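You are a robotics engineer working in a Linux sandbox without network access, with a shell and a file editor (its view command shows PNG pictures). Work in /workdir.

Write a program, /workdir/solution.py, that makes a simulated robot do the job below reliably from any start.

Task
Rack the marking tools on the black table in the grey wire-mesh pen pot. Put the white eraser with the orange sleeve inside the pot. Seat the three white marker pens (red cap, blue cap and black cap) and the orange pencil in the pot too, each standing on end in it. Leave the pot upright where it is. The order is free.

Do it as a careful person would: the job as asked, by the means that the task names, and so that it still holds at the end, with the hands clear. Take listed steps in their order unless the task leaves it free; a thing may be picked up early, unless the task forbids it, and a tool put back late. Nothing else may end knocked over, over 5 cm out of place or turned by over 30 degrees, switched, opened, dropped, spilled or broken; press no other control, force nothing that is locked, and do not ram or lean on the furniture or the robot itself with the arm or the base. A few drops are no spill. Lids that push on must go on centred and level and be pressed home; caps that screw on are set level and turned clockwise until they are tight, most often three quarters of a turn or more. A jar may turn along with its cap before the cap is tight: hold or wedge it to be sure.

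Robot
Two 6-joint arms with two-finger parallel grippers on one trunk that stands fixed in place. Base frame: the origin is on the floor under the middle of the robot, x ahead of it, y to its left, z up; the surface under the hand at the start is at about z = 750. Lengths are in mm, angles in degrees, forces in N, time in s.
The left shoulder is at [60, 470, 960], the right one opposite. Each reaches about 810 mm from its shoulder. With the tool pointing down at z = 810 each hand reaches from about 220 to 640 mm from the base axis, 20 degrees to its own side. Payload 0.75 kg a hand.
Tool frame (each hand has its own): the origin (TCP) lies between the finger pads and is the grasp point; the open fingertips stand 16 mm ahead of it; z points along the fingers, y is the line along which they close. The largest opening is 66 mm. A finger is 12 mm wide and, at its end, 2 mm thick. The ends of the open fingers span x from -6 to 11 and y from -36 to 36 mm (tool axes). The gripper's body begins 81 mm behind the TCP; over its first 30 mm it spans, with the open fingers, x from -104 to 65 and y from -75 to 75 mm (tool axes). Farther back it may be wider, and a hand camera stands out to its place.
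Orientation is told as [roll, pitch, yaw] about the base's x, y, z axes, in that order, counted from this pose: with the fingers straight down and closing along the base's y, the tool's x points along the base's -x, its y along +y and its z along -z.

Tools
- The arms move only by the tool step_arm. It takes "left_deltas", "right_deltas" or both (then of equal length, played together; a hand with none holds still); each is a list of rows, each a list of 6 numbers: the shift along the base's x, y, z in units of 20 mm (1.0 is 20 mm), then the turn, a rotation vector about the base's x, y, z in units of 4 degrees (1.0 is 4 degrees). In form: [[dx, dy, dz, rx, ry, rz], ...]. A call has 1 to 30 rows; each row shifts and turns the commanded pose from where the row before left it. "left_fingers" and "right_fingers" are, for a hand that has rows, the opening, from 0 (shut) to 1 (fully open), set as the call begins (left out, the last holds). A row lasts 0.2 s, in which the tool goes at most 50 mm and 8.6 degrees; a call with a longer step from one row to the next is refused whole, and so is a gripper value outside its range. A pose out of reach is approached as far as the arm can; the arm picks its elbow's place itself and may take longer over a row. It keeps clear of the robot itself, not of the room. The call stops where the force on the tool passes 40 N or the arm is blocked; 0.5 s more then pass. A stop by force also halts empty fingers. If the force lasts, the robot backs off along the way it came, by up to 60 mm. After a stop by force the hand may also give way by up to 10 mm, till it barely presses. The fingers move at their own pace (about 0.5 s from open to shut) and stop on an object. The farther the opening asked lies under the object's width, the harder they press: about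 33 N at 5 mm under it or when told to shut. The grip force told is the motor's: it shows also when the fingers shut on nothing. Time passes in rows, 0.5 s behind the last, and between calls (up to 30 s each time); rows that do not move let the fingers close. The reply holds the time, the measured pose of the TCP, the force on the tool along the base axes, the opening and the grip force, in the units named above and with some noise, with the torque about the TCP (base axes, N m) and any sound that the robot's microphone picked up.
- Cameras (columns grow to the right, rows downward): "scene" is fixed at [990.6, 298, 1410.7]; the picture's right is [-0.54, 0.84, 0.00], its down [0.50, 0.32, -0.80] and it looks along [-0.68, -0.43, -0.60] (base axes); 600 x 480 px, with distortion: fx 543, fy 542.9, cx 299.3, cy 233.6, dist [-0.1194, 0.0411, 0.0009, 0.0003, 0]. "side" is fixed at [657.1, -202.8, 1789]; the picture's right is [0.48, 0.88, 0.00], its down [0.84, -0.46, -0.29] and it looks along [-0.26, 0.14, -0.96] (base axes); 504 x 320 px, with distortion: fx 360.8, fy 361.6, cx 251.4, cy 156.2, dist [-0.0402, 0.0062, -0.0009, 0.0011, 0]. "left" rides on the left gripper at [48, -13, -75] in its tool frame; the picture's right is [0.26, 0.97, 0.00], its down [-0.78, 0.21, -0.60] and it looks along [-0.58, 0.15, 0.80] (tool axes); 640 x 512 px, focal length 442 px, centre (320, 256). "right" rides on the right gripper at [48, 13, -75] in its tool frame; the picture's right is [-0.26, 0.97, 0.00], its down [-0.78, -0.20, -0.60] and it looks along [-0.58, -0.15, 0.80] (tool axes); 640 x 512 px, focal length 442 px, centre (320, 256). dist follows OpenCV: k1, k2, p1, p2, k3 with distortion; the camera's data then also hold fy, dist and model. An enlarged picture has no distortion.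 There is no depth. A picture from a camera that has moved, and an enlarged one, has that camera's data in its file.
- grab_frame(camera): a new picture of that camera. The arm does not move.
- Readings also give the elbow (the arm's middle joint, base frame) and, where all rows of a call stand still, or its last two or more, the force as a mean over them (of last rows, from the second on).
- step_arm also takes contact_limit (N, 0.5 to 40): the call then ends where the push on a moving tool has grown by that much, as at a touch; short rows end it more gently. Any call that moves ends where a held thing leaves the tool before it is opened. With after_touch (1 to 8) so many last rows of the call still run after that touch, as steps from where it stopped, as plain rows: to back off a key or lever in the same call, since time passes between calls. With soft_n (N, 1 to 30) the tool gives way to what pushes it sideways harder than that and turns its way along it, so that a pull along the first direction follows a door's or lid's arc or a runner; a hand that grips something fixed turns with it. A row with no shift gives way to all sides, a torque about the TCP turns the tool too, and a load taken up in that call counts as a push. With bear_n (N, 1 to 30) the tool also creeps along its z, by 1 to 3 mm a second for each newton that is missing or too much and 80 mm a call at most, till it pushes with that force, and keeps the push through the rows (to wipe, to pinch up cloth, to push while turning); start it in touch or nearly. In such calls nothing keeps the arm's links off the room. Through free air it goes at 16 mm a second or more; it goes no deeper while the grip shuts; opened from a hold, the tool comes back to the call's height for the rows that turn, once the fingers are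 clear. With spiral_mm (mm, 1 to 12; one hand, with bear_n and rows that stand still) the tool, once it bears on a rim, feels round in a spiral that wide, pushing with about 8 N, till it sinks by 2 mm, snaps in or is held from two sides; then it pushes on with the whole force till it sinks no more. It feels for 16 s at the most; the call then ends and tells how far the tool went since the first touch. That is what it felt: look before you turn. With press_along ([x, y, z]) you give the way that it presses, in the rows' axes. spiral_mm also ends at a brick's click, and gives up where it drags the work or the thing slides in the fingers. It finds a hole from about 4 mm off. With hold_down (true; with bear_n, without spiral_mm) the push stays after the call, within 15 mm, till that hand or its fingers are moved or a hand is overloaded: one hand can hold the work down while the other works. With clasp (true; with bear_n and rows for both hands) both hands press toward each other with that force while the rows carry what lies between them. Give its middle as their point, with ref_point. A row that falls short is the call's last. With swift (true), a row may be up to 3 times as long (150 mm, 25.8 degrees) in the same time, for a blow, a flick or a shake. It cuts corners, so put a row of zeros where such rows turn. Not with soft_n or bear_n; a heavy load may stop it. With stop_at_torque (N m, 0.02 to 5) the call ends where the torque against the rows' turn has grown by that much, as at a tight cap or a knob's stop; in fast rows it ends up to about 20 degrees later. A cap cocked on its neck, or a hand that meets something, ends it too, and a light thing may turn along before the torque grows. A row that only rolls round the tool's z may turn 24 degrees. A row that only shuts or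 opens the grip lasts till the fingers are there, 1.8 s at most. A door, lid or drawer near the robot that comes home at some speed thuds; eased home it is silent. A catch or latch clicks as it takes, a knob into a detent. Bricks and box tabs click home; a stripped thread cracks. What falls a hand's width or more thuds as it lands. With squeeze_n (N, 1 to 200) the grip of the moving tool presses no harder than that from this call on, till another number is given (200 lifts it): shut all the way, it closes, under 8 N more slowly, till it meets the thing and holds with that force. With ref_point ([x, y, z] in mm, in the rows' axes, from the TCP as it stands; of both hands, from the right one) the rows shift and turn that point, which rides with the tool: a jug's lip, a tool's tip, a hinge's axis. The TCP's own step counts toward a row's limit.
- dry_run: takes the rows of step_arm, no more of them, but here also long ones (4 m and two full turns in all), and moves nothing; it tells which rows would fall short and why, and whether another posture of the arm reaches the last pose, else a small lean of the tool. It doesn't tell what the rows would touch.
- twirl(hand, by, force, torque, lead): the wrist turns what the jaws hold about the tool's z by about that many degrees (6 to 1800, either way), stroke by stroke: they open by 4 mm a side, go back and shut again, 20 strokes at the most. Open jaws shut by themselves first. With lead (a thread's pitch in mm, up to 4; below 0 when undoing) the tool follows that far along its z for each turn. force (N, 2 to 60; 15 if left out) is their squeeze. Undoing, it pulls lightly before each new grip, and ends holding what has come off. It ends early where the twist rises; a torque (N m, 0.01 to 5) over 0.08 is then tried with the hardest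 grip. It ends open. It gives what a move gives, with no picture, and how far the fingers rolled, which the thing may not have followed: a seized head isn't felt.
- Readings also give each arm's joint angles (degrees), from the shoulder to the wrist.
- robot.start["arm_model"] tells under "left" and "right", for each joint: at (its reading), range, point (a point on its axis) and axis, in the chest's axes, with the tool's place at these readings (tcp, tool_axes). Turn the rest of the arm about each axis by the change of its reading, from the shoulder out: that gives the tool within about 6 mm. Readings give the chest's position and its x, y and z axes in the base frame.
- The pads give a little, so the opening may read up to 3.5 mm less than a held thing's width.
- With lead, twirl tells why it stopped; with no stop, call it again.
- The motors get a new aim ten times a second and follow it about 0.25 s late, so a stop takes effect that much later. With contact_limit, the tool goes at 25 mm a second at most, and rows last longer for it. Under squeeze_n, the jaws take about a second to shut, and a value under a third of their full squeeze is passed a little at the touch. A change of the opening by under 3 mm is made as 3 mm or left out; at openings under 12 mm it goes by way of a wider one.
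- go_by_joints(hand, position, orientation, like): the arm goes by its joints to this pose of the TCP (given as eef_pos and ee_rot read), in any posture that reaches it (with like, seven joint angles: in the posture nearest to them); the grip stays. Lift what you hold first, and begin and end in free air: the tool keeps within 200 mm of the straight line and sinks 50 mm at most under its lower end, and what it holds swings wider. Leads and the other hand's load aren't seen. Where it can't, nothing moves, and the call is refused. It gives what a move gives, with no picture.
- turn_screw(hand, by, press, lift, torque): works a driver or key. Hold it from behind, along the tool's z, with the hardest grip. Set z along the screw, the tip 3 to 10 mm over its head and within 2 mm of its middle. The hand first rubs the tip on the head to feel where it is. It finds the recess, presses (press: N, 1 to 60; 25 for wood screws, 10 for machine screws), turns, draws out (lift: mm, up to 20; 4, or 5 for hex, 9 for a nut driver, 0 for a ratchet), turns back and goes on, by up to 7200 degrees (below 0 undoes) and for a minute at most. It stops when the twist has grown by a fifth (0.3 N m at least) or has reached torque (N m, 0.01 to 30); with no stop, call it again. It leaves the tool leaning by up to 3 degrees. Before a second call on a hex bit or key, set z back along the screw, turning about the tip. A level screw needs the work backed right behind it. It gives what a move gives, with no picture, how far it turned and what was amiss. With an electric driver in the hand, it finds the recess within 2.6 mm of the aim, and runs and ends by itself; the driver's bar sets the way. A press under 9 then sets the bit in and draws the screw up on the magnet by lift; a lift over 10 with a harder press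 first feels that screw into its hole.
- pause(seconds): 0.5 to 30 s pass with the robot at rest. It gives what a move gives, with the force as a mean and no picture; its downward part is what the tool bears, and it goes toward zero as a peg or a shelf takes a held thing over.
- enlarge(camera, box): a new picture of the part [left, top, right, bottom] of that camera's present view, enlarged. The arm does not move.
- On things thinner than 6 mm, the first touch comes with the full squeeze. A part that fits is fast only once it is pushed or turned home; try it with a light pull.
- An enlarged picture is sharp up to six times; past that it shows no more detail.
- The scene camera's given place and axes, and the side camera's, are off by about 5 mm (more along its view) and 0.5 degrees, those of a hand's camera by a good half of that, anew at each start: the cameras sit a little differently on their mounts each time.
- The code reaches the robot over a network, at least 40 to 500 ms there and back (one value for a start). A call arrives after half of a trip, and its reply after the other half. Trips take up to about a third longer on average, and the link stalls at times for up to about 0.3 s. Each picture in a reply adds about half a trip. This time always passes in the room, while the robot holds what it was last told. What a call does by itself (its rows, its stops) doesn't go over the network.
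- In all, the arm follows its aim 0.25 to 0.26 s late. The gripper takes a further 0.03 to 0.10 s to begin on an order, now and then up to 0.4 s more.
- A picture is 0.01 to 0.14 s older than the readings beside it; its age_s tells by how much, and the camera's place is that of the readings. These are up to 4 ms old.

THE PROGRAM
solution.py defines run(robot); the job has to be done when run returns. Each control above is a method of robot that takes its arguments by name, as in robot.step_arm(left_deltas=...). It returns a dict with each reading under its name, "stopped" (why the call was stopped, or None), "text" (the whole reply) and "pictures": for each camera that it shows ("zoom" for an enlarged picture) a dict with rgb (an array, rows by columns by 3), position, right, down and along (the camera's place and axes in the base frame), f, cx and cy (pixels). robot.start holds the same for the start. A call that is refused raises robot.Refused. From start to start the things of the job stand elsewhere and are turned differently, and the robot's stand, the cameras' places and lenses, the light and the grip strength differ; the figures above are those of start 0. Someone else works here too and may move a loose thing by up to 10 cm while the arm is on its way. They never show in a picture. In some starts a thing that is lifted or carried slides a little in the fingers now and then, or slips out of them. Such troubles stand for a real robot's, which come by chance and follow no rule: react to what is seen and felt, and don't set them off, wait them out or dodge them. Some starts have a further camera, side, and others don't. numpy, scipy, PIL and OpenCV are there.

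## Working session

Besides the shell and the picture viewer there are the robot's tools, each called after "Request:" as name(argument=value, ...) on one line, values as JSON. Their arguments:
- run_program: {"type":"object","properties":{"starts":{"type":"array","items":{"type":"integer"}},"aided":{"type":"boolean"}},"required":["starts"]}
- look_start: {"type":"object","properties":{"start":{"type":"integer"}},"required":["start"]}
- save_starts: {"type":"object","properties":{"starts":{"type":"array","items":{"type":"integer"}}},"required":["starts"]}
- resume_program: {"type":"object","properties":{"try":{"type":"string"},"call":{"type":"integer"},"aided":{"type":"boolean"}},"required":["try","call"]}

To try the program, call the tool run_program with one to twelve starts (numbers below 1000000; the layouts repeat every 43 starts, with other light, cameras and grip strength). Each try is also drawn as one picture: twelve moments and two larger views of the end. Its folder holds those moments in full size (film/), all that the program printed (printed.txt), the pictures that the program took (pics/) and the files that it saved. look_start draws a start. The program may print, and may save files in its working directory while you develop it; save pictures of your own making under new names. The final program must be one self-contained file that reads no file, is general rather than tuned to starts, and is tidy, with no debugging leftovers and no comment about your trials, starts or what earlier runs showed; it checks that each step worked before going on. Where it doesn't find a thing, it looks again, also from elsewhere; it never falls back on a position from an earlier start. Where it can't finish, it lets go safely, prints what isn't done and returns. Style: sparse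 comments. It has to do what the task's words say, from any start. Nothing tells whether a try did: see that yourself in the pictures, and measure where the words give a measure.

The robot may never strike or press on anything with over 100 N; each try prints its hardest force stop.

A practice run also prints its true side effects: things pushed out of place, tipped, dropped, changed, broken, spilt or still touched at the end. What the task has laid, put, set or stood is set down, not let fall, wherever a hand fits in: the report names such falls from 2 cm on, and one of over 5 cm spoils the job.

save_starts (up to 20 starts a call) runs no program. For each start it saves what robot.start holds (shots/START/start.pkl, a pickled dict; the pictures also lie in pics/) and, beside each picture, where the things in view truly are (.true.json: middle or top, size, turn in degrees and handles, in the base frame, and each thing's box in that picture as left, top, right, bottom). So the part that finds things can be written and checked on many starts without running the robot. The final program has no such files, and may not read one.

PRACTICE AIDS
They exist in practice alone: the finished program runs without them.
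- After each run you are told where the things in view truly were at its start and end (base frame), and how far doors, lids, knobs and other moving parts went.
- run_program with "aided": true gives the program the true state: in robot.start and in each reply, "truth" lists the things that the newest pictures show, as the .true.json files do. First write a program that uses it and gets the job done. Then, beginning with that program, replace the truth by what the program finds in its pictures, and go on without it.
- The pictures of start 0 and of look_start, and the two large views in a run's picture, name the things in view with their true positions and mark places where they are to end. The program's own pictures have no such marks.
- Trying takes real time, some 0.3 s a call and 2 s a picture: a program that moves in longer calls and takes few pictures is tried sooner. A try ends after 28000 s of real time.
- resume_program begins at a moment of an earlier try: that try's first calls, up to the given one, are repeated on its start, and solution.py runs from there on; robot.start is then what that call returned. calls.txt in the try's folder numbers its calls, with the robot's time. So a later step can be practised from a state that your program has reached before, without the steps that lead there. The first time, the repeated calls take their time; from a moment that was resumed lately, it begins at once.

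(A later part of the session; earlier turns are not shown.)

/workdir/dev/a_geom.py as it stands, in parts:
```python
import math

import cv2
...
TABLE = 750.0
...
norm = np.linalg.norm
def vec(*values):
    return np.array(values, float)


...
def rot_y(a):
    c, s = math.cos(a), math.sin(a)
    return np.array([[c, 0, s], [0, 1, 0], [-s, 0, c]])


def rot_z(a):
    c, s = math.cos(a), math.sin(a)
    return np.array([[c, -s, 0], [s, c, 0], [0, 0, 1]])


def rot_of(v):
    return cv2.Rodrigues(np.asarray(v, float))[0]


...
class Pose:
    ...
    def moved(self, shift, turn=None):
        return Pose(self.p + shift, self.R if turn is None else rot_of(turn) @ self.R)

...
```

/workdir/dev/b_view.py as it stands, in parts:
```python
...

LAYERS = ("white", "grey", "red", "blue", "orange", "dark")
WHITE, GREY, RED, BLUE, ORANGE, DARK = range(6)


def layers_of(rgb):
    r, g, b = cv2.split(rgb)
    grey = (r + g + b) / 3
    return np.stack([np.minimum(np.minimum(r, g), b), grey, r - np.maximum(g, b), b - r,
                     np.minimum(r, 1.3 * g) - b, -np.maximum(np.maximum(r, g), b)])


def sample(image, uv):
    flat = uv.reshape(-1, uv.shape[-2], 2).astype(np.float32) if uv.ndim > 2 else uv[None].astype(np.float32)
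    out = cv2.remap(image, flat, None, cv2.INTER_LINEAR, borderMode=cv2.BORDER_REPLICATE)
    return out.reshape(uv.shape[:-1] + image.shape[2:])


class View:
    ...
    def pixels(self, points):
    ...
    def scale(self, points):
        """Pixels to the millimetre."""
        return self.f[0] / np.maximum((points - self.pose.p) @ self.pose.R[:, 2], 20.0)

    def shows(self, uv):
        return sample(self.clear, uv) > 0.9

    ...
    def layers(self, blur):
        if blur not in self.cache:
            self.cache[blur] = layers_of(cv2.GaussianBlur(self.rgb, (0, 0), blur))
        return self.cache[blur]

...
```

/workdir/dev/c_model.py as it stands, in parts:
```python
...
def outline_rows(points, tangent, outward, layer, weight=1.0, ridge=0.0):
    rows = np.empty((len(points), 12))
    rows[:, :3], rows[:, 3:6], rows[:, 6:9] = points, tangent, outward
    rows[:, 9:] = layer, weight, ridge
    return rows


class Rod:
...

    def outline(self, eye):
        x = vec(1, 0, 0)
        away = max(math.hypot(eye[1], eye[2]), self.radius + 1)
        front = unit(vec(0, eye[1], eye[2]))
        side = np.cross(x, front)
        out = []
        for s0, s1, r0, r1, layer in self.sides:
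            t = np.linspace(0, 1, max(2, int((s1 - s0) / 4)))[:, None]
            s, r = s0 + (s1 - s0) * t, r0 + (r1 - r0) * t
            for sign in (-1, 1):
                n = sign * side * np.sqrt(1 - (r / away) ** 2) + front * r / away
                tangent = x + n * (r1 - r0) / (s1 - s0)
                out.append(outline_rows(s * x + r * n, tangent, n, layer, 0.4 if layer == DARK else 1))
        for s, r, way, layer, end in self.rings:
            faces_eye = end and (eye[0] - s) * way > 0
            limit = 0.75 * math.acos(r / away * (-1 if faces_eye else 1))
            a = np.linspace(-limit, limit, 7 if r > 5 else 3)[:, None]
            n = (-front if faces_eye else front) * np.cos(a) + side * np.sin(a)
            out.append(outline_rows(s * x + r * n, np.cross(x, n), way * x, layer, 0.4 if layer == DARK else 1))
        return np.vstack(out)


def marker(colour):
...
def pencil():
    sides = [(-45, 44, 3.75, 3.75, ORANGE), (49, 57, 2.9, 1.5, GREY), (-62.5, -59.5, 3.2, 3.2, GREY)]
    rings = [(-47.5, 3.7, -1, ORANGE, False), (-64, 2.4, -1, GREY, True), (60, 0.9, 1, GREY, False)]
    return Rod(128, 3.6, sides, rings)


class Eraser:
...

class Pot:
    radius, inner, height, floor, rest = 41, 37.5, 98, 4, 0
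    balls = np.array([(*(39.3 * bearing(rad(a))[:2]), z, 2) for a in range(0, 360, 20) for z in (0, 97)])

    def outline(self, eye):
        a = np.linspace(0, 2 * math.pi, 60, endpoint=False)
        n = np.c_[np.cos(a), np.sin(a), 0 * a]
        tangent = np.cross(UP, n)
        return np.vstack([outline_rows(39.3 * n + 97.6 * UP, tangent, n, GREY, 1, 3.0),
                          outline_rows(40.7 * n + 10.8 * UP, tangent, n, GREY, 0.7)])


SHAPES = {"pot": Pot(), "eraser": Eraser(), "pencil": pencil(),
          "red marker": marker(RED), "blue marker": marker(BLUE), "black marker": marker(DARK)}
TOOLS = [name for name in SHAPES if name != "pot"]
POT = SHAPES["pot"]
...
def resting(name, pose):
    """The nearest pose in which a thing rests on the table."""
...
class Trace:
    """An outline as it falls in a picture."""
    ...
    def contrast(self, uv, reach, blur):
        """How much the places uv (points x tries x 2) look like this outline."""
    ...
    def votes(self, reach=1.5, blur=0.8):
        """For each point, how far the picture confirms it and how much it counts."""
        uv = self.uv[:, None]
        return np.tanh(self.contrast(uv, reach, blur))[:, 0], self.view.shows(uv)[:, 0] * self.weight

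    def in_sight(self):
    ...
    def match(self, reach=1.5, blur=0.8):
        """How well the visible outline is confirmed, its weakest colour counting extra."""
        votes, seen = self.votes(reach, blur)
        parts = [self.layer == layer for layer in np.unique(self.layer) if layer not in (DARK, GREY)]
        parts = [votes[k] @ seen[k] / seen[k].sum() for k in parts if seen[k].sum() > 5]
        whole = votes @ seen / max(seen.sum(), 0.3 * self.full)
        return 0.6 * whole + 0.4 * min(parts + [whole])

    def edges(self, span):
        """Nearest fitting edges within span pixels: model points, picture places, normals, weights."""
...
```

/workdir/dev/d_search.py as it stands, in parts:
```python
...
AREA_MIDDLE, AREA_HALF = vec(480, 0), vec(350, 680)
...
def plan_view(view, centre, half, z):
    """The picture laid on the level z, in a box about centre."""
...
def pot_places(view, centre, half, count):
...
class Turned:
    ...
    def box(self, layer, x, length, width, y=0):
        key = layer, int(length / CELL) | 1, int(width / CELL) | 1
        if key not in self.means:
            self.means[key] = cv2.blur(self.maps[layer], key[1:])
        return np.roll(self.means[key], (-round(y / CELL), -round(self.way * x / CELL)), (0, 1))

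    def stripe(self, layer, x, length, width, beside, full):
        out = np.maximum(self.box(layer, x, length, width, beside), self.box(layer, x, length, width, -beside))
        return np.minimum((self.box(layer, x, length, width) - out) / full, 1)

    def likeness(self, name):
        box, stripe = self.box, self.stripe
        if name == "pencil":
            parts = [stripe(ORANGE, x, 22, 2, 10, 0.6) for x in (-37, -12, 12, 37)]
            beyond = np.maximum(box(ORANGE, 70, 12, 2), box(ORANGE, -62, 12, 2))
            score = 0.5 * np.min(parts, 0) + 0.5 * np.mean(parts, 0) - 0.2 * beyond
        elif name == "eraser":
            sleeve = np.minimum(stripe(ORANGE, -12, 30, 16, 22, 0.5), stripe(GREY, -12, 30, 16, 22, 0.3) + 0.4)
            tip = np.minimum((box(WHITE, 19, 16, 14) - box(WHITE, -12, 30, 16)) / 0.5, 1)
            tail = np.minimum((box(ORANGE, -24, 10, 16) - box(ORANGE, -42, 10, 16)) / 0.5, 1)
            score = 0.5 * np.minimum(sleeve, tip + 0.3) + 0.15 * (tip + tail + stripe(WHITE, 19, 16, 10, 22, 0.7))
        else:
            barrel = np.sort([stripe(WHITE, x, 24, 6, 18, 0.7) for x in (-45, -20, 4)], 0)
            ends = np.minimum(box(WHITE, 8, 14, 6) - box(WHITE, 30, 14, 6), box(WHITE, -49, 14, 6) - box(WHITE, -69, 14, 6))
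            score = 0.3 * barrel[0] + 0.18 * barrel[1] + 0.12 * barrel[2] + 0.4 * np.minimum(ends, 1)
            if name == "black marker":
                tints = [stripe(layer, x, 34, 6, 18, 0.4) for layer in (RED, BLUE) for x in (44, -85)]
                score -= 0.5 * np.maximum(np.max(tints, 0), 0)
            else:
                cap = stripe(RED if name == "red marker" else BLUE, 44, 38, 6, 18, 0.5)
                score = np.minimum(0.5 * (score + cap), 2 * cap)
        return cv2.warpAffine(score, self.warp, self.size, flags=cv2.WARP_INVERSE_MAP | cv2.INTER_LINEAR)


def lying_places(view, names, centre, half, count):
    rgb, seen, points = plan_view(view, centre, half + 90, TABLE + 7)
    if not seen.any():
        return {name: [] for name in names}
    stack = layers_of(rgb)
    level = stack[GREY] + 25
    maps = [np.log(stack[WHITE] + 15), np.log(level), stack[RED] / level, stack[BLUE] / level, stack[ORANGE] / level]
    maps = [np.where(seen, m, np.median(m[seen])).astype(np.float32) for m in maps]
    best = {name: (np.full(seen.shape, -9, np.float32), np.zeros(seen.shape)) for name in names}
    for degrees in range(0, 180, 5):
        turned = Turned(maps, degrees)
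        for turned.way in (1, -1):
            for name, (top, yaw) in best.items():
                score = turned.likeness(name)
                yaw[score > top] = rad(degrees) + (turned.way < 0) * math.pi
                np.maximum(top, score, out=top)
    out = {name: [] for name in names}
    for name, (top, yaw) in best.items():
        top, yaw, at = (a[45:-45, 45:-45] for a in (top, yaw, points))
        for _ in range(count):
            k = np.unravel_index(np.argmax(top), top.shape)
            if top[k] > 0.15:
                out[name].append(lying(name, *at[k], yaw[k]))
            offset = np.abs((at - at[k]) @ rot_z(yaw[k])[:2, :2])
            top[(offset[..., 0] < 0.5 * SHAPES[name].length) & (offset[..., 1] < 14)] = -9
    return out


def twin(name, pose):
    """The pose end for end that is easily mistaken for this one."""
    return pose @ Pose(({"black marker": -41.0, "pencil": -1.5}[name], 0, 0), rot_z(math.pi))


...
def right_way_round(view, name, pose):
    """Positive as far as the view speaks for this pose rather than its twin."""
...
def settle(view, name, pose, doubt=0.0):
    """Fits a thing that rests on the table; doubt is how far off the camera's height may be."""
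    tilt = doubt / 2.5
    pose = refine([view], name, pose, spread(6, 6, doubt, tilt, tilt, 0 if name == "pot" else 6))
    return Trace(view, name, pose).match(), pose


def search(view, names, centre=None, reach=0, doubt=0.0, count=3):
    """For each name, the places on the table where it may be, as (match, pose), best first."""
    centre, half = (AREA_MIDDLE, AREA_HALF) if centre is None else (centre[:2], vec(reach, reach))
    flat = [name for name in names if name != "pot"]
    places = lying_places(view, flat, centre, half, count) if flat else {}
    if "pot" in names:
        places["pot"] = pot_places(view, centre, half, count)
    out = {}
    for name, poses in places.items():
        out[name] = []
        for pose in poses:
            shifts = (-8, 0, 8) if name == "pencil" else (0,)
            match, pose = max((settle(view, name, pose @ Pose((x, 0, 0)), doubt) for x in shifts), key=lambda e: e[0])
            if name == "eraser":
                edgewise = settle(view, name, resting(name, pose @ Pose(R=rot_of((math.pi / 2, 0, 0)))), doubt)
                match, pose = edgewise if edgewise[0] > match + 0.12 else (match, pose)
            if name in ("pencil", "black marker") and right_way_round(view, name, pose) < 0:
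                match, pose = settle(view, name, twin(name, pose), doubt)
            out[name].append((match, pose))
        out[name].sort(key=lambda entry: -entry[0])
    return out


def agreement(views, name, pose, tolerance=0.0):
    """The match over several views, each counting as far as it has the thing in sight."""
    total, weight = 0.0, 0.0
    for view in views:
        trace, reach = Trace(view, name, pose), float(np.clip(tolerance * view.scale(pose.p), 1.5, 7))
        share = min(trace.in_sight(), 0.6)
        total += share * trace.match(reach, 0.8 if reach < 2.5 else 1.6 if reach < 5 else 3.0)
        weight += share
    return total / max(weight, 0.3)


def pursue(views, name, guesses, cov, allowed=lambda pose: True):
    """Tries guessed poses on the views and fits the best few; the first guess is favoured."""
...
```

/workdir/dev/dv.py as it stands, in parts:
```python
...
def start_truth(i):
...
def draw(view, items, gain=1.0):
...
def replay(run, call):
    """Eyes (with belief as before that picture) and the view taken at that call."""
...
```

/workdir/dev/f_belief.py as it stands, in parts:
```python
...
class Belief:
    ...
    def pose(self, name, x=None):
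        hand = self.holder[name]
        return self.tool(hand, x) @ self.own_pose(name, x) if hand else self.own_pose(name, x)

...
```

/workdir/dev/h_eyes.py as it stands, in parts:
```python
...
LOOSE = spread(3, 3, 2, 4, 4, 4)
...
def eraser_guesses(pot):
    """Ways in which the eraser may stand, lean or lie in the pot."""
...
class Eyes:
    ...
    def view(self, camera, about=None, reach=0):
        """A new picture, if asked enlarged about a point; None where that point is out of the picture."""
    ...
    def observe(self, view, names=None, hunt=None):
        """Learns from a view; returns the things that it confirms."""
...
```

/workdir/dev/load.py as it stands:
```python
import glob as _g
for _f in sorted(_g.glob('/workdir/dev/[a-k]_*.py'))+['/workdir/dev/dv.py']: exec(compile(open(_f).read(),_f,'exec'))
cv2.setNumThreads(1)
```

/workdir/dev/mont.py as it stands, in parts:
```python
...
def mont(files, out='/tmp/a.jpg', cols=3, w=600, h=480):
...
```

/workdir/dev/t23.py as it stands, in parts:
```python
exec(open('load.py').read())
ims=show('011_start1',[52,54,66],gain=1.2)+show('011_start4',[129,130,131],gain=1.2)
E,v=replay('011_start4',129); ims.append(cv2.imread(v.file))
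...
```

View /tmp/a.jpg

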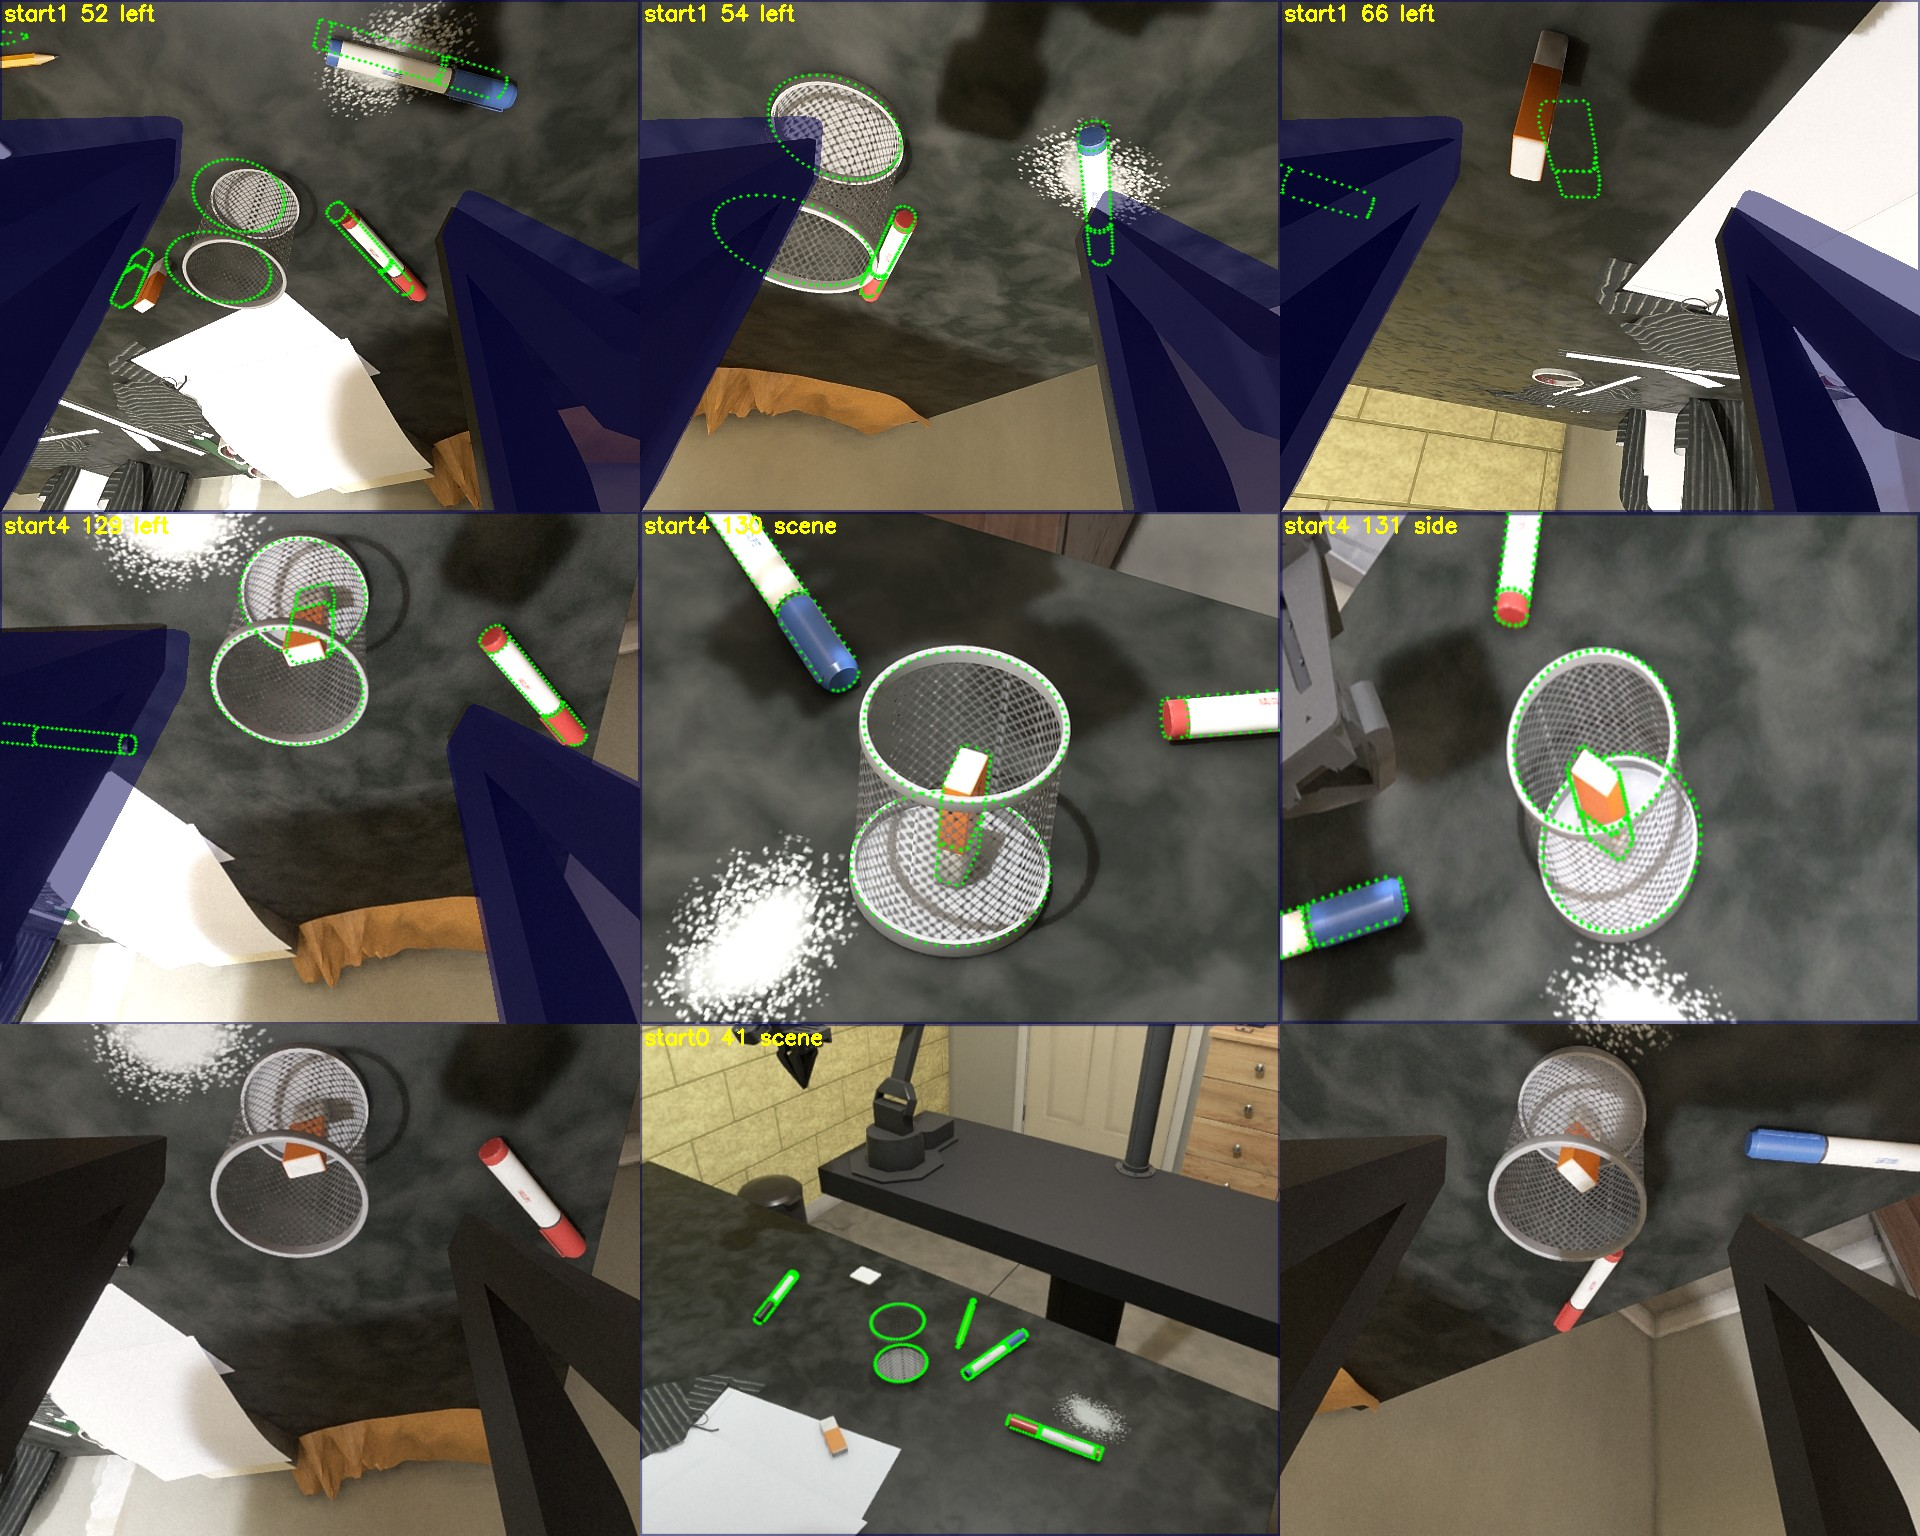

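```bash
cd /workdir/dev && cat > sub.py <<'EOF'
import os; os.chdir('/workdir/dev')
def sub(path, old, new):
    s=open(path).read()
    assert s.count(old)==1, (path, s.count(old), old)
    open(path,'w').write(s.replace(old,new))
def between(path, start, end, new):
    s=open(path).read(); i=s.index(start); j=s.index(end,i) if end else len(s)
    open(path,'w').write(s[:i]+new+s[j:])
EOF
cat t10.py; python3 - <<'EOF'
from sub import *
between('c_model.py', "    def outline(self, eye):\n        out = []\n        for x0, x1, hy, hz, layer", "class Pot:", '''    # Boxes: from, to, half width, half height, layer, and the ends that belong to them.
    parts = ((-30.3, 7.3, 11.2, 6.1, ORANGE, ()), (7.3, 30.8, 10.6, 5.6, WHITE, (1,)), (-30.8, -30.3, 10.6, 5.6, WHITE, (-1,)))

    def __init__(self):
        self.edges = []
        for x0, x1, hy, hz, layer, capped in self.parts:
            mid, half, axes = vec((x0 + x1) / 2, 0, 0), vec((x1 - x0) / 2, hy, hz), np.eye(3)
            for k, a, b in itertools.product(np.flatnonzero(half > 2), (-1, 1), (-1, 1)):
                faces = axes[(k + 1) % 3] * a, axes[(k + 2) % 3] * b
                t = np.linspace(-1, 1, int(half[k] / 1.7))[:, None] * (half[k] - 2)
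                points = mid + sum(faces) * half + t * axes[k]
                shown = [n[0] in capped if n[0] else half[0] > 2 for n in faces]
                self.edges.append((points[0], faces, shown, [outline_rows(points, axes[k], n, layer) for n in faces[::-1]]))

    def outline(self, eye):
        out = []
        for point, faces, shown, rows in self.edges:
            seen = [show and (eye - point) @ n > 0 for n, show in zip(faces, shown)]
            if seen[0] != seen[1]:
                out.append(rows[int(seen[1])])
        return np.vstack(out)


''')
sub('a_geom.py', "import math\n", "import itertools\nimport math\n")
sub('c_model.py', """        uv = self.uv[:, None]
        return np.tanh(self.contrast(uv, reach, blur))[:, 0], self.view.shows(uv)[:, 0] * self.weight
""", """        inner, outer = (sample(self.view.layers(blur)[WHITE], self.uv + way * reach * self.normal) for way in (-1, 1))
        white_on_white = (self.layer == WHITE) & (outer > BRIGHT) & (inner > 0.45 * outer) & (inner < 1.3 * outer)
        votes = np.tanh(self.contrast(self.uv[:, None], reach, blur))[:, 0]
        return votes, self.view.shows(self.uv) * self.weight * ~white_on_white
""")
sub('b_view.py', "WHITE, GREY, RED, BLUE, ORANGE, DARK = range(6)\n", "WHITE, GREY, RED, BLUE, ORANGE, DARK = range(6)\nBRIGHT = 95\n")
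sub('b_view.py', 'LAYERS = ("white", "grey", "red", "blue", "orange", "dark")\n', '')
EOF
cat > t24.py <<'EOF'
exec(open('load.py').read())
ims=[]
for run,calls in (('011_start4',(129,130,131)),('011_start4',(133,134,135))):
    vs=[replay(run,c) for c in calls]; E=vs[-1][0]; views=[replay(run,c)[1] for c in calls]
    for (e,_),v in zip(vs,views): e.observe(v,['pot'])
    P=E.belief.pose('eraser'); pot=E.belief.pose('pot').p
    t0=time.time(); sc,Q=pursue(views,'eraser',[P]+list(eraser_guesses(pot)),LOOSE); print(sc,Q.p,[(round(Trace(v,'eraser',Q).match(),2)) for v in views],time.time()-t0)
    for v in views:
        im=draw(v,[('eraser',Q)]); u=v.pixels(Q.p).astype(int); r=int(70*v.scale(Q.p)); ims.append(im[max(u[1]-r,0):u[1]+r,max(u[0]-r,0):u[0]+r])
mont(ims,cols=3,w=450,h=450)
EOF
python3 t24.py
```

```text
for f in ('a_geom','b_view','c_model','d_search','dv'): exec(open(f+'.py').read())
cv2.setNumThreads(1)
cam=sys.argv[1]
for i in range(30):
    s,tr=start_truth(i); v=View(s['pictures'][cam],cam); t0=time.time()
    r=search(v,list(SHAPES)); line=f'{i:2d} {time.time()-t0:.0f}s'
    for n in SHAPES:
        near=lambda P: norm(P.p-tr[n].p)<(35 if n=='pot' or P.R[:,0]@tr[n].R[:,0]>0 else 70) and (n=='pot' or abs(P.R[:,0]@tr[n].R[:,0])>.95)
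        good=[(m,P) for m,P in r[n] if near(P)]; bad=[m for m,P in r[n] if not near(P)]
        g=good[0][0] if good else 0;b=max(bad+[0]); line+=f' | {n[:5]} {g:.2f} {b:.2f}'+('!' if g<b+.1 else ' ')
        if n in('pencil','black marker'): line+=f'{right_way_round(v,n,good[0][1])*np.sign(good[0][1].R[:,0]@tr[n].R[:,0]):5.1f}' if good else '     '
    print(line)
0.5469977180000625 [442.  233.8 784.2] [np.float64(0.35), np.float64(0.59), np.float64(0.7)] 1.6650452613830566
0.5312819363056634 [442.1 233.6 784. ] [np.float64(0.59), np.float64(0.54), np.float64(0.0)] 1.6845393180847168
```

View /tmp/a.jpg

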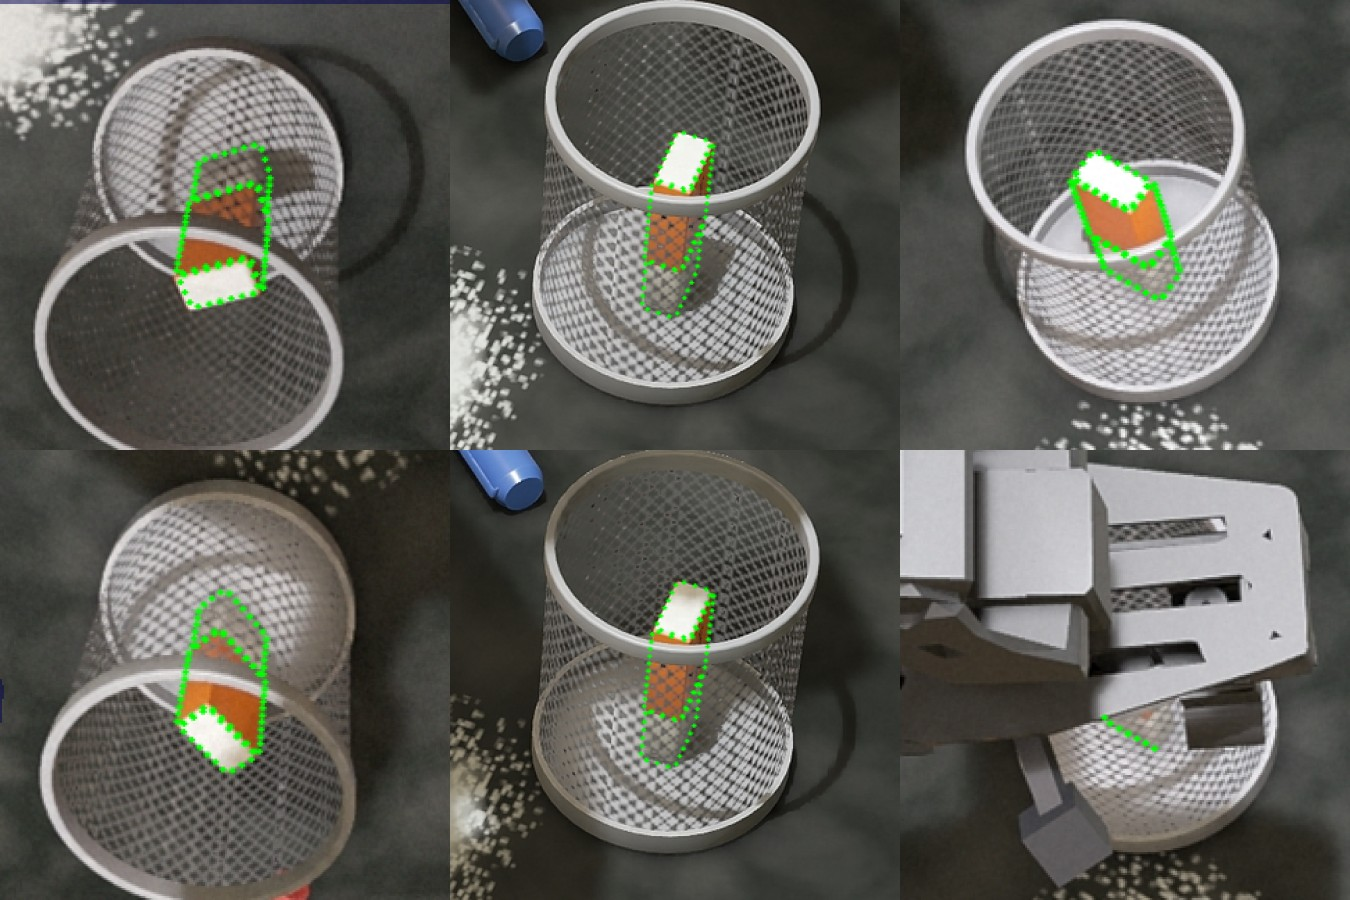

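```bash
cd /workdir/dev && python3 - <<'EOF'
from sub import *
between('d_search.py', '        elif name == "eraser":\n            sleeve', '        else:\n            barrel', '')
sub('d_search.py', """            if name == "black marker":
                tints = [stripe(layer, x, 34, 6, 18, 0.4) for layer in (RED, BLUE) for x in (44, -85)]
                score -= 0.5 * np.maximum(np.max(tints, 0), 0)
            else:
                cap = stripe(RED if name == "red marker" else BLUE, 44, 38, 6, 18, 0.5)
                score = np.minimum(0.5 * (score + cap), 2 * cap)
""", """            cap = stripe(CAPS[name], 44, 38, 6, 18, 1.0 if name == "black marker" else 0.5)
            on_paper = np.min([box(WHITE, x, 24, 6) for x in (-45, -20, 4)], 0) - math.log(BRIGHT)
            score = np.maximum(score, 0.7 * np.minimum(cap, 4 * on_paper))
            if name == "black marker":
                tints = [stripe(layer, x, 34, 6, 18, 0.4) for layer in (RED, BLUE) for x in (44, -85)]
                score -= 0.5 * np.maximum(np.max(tints, 0), 0)
            else:
                score = np.minimum(0.5 * (score + cap), 2 * cap)
""")
sub('d_search.py', "    maps = [np.log(stack[WHITE] + 15), np.log(level), stack[RED] / level, stack[BLUE] / level, stack[ORANGE] / level]\n",
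 "    maps = [np.log(stack[WHITE] + 15), np.log(level), *(stack[[RED, BLUE, ORANGE]] / level), -np.log(level)]\n")
sub('d_search.py', "def twin(name, pose):", '''def eraser_places(view, centre, half, count):
    """For each patch of orange, the best few ways in which the eraser may rest there."""
    rgb, seen, points = plan_view(view, centre, half, TABLE + 10)
    stack = layers_of(rgb)
    orange = (stack[ORANGE] / (stack[GREY] + 25) * seen).clip(0, 0.6)
    patch = cv2.blur(cv2.erode(orange, np.ones((3, 3))), (7, 7)) - cv2.morphologyEx(orange, cv2.MORPH_OPEN, np.ones((23, 23)))
    postures = (np.eye(3), rot_of((math.pi / 2, 0, 0)), rot_y(math.pi / 2), rot_y(-math.pi / 2))
    out = []
    for _ in range(count):
        k = np.unravel_index(np.argmax(patch), patch.shape)
        near = norm(points - points[k], axis=-1) < 36
        if patch[k] > 0.08:
            ray = vec(*np.average(points[near], 0, orange[near] ** 4), TABLE + 10) - view.pose.p
            out.append([])
            for posture in postures:
                guesses = [resting("eraser", Pose(R=rot_z(yaw) @ posture)) for yaw in np.radians(np.arange(0, 360, 12))]
                sleeves = [guess(vec(-11.5, 0, 0)) for guess in guesses]
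                guesses = [guess.moved(view.pose.p + ray * (sleeve[2] - view.pose.p[2]) / ray[2] - sleeve)
                           for guess, sleeve in zip(guesses, sleeves)]
                out[-1] += sorted(guesses, key=lambda guess: -agreement([view], "eraser", guess, 2.5))[:2]
        patch[near] = -9
    return out


def twin(name, pose):''')
between('d_search.py', "def search(view", "def agreement(", '''def search(view, names, centre=None, reach=0, doubt=0.0, count=3):
    """For each name, the places on the table where it may be, as (match, pose), best first."""
    centre, half = (AREA_MIDDLE, AREA_HALF) if centre is None else (centre[:2], vec(reach, reach))
    pens = [name for name in names if name not in ("pot", "eraser")]
    places = lying_places(view, pens, centre, half, count) if pens else {}
    for name in pens:
        variants = [Pose((x, 0, 0)) for x in (-8, 0, 8)] if name == "pencil" else [Pose(), Pose((88, 0, 0), rot_z(math.pi))]
        places[name] = [[pose @ variant for variant in variants] for pose in places[name]]
    if "pot" in names:
        places["pot"] = [[pose] for pose in pot_places(view, centre, half, count)]
    if "eraser" in names:
        places["eraser"] = eraser_places(view, centre, half + 30, count + 1)
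    out = {}
    for name, groups in places.items():
        out[name] = []
        for group in groups:
            match, pose = max((settle(view, name, pose, doubt) for pose in group), key=lambda e: e[0] + 0.07 * (e[1].R[2, 2] > 0.7))
            if name in ("pencil", "black marker") and right_way_round(view, name, pose) < 0:
                match, pose = settle(view, name, twin(name, pose), doubt)
            out[name].append((match, pose))
        out[name].sort(key=lambda entry: -entry[0])
    return out


''')
sub('c_model.py', '''SHAPES = {"pot": Pot(), "eraser": Eraser(), "pencil": pencil(),
          "red marker": marker(RED), "blue marker": marker(BLUE), "black marker": marker(DARK)}
''', '''CAPS = {"red marker": RED, "blue marker": BLUE, "black marker": DARK}
SHAPES = {"pot": Pot(), "eraser": Eraser(), "pencil": pencil(), **{name: marker(cap) for name, cap in CAPS.items()}}
''')
EOF
sed -i "1s/.*/exec(open('load.py').read())/" t10.py; (python3 t10.py scene > /tmp/scene.txt &) ; python3 t10.py side > /tmp/side.txt; sleep 20; cut -c1-175 /tmp/scene.txt
```

```text
 0 8s | pot 0.66 0.00  | erase 0.78 0.31  | penci 0.94 0.00   1.0 | red m 0.92 0.13  | blue  0.86 0.11  | black 0.45 0.58!  1.8
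 1 9s | pot 0.58 0.00  | erase 0.73 0.23  | penci 0.92 0.00   1.1 | red m 0.92 0.16  | blue  0.78 0.00  | black 0.70 0.51   1.3
 2 9s | pot 0.46 0.06  | erase 0.82 0.27  | penci 0.94 0.00   0.8 | red m 0.91 0.17  | blue  0.78 0.00  | black 0.77 0.53   2.0
 3 9s | pot 0.62 0.00  | erase 0.85 0.65  | penci 0.80 0.00   1.8 | red m 0.92 0.60  | blue  0.00 0.91! | black 0.69 0.51   0.7
 4 9s | pot 0.47 0.22  | erase 0.76 0.77! | penci 0.92 0.00   1.2 | red m 0.94 0.17  | blue  0.93 0.36  | black 0.56 0.52!  1.5
 5 10s | pot 0.63 0.02  | erase 0.82 0.21  | penci 0.95 0.00   1.1 | red m 0.58 0.10  | blue  0.86 0.21  | black 0.45 0.62!  0.3
 6 10s | pot 0.48 0.00  | erase 0.87 0.46  | penci 0.85 0.00   2.3 | red m 0.91 0.27  | blue  0.87 0.31  | black 0.72 0.54   2.6
 7 10s | pot 0.53 0.08  | erase 0.90 0.41  | penci 0.90 0.00   0.9 | red m 0.96 0.28  | blue  0.93 0.24  | black 0.67 0.65!  2.0
 8 9s | pot 0.62 0.03  | erase 0.82 0.36  | penci 0.90 0.00   1.8 | red m 0.89 0.32  | blue  0.83 0.00  | black 0.63 0.50   1.8
 9 9s | pot 0.62 0.22  | erase 0.74 0.41  | penci 0.89 0.00   0.3 | red m 0.91 0.31  | blue  0.84 0.38  | black 0.61 0.60!  1.6
10 9s | pot 0.63 0.00  | erase 0.65 0.36  | penci 0.78 0.00  -0.5 | red m 0.95 0.00  | blue  0.80 0.20  | black 0.66 0.53   1.9
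11 9s | pot 0.55 0.04  | erase 0.82 0.46  | penci 0.91 0.00   1.9 | red m 0.94 0.37  | blue  0.86 0.18  | black 0.82 0.56   2.0
12 9s | pot 0.38 0.00  | erase 0.93 0.62  | penci 0.78 0.37   0.8 | red m 0.90 0.29  | blue  0.90 0.24  | black 0.60 0.50   0.6
13 9s | pot 0.50 0.10  | erase 0.61 0.40  | penci 0.85 0.00  -2.6 | red m 0.89 0.29  | blue  0.86 0.18  | black 0.76 0.53   1.7
14 9s | pot 0.63 0.10  | erase 0.72 0.28  | penci 0.88 0.18   1.1 | red m 0.93 0.18  | blue  0.85 0.23  | black 0.62 0.68!  1.9
15 9s | pot 0.55 0.03  | erase 0.74 0.35  | penci 0.90 0.00   1.4 | red m 0.91 0.29  | blue  0.81 0.00  | black 0.71 0.60   1.4
16 9s | pot 0.62 0.02  | erase 0.80 0.27  | penci 0.92 0.00   2.1 | red m 0.93 0.21  | blue  0.64 0.22  | black 0.79 0.55   2.2
17 10s | pot 0.65 0.05  | erase 0.87 0.43  | penci 0.92 0.00   1.8 | red m 0.94 0.31  | blue  0.84 0.28  | black 0.75 0.50  -0.6
18 10s | pot 0.65 0.01  | erase 0.80 0.53  | penci 0.78 0.00  -1.2 | red m 0.68 0.19  | blue  0.91 0.00  | black 0.54 0.57! -0.4
19 10s | pot 0.49 0.01  | erase 0.64 0.45  | penci 0.82 0.00   1.3 | red m 0.92 0.22  | blue  0.90 0.27  | black 0.79 0.55   1.4
20 10s | pot 0.55 0.01  | erase 0.83 0.29  | penci 0.97 0.00   1.7 | red m 0.96 0.36  | blue  0.91 0.43  | black 0.55 0.53!  0.8
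21 10s | pot 0.60 0.11  | erase 0.72 0.41  | penci 0.93 0.24   1.5 | red m 0.92 0.13  | blue  0.85 0.00  | black 0.48 0.58!  2.1
22 10s | pot 0.66 0.01  | erase 0.90 0.36  | penci 0.90 0.00   0.8 | red m 0.94 0.21  | blue  0.79 0.11  | black 0.68 0.54  -0.0
23 9s | pot 0.52 0.01  | erase 0.86 0.33  | penci 0.89 0.00   1.9 | red m 0.94 0.13  | blue  0.83 0.00  | black 0.85 0.51   2.3
24 9s | pot 0.65 0.05  | erase 0.82 0.31  | penci 0.95 0.00   2.2 | red m 0.94 0.21  | blue  0.81 0.12  | black 0.83 0.51   2.1
25 10s | pot 0.56 0.00  | erase 0.93 0.40  | penci 0.91 0.00   1.3 | red m 0.90 0.19  | blue  0.81 0.21  | black 0.87 0.56   2.7
26 10s | pot 0.56 0.05  | erase 0.72 0.25  | penci 0.89 0.00   0.0 | red m 0.93 0.39  | blue  0.79 0.14  | black 0.69 0.49   2.2
27 10s | pot 0.53 0.04  | erase 0.80 0.23  | penci 0.92 0.00   1.2 | red m 0.90 0.15  | blue  0.73 0.30  | black 0.71 0.56   2.4
28 10s | pot 0.65 0.07  | erase 0.79 0.27  | penci 0.89 0.00   0.3 | red m 0.91 0.30  | blue  0.55 0.29  | black 0.73 0.55   0.2
29 10s | pot 0.54 0.05  | erase 0.85 0.40  | penci 0.68 0.00  -2.9 | red m 0.91 0.29  | blue  0.93 0.15  | black 0.79 0.55   1.5
```

```bash
cd /workdir/dev && cat > t25.py <<'EOF'
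exec(open('load.py').read())
ims=[]
for i,n in ((3,'eraser'),(4,'eraser'),(12,'eraser'),(18,'eraser'),(3,'blue marker'),(3,'red marker'),(0,'black marker'),(5,'black marker'),(7,'black marker'),(14,'black marker'),(21,'black marker'),(9,'black marker')):
    s,tr=start_truth(i); v=View(s['pictures']['scene'],'scene')
    r=[(m,P) for m,P in search(v,[n])[n] if norm(P.p-tr[n].p)>40]; m,P=r[0]
    u=v.pixels(P.p).astype(int); R=50; x0,y0=max(u[0]-R,0),max(u[1]-R,0)
    im=cv2.resize(v.rgb[y0:y0+2*R,x0:x0+2*R,::-1].astype(np.uint8),None,fx=4,fy=4,interpolation=cv2.INTER_CUBIC)
    for p in Trace(v,n,P).uv: cv2.circle(im,tuple(((p-(x0,y0)+.5)*4).astype(int).tolist()),1,(0,255,0),-1)
    cv2.putText(im,f'{i} {n} {m:.2f} {P.p.round()}',(4,16),0,0.5,(0,255,255),1); ims.append(im)
mont(ims,cols=4,w=400,h=400)
EOF
python3 t25.py
```

```text
(no output)
```

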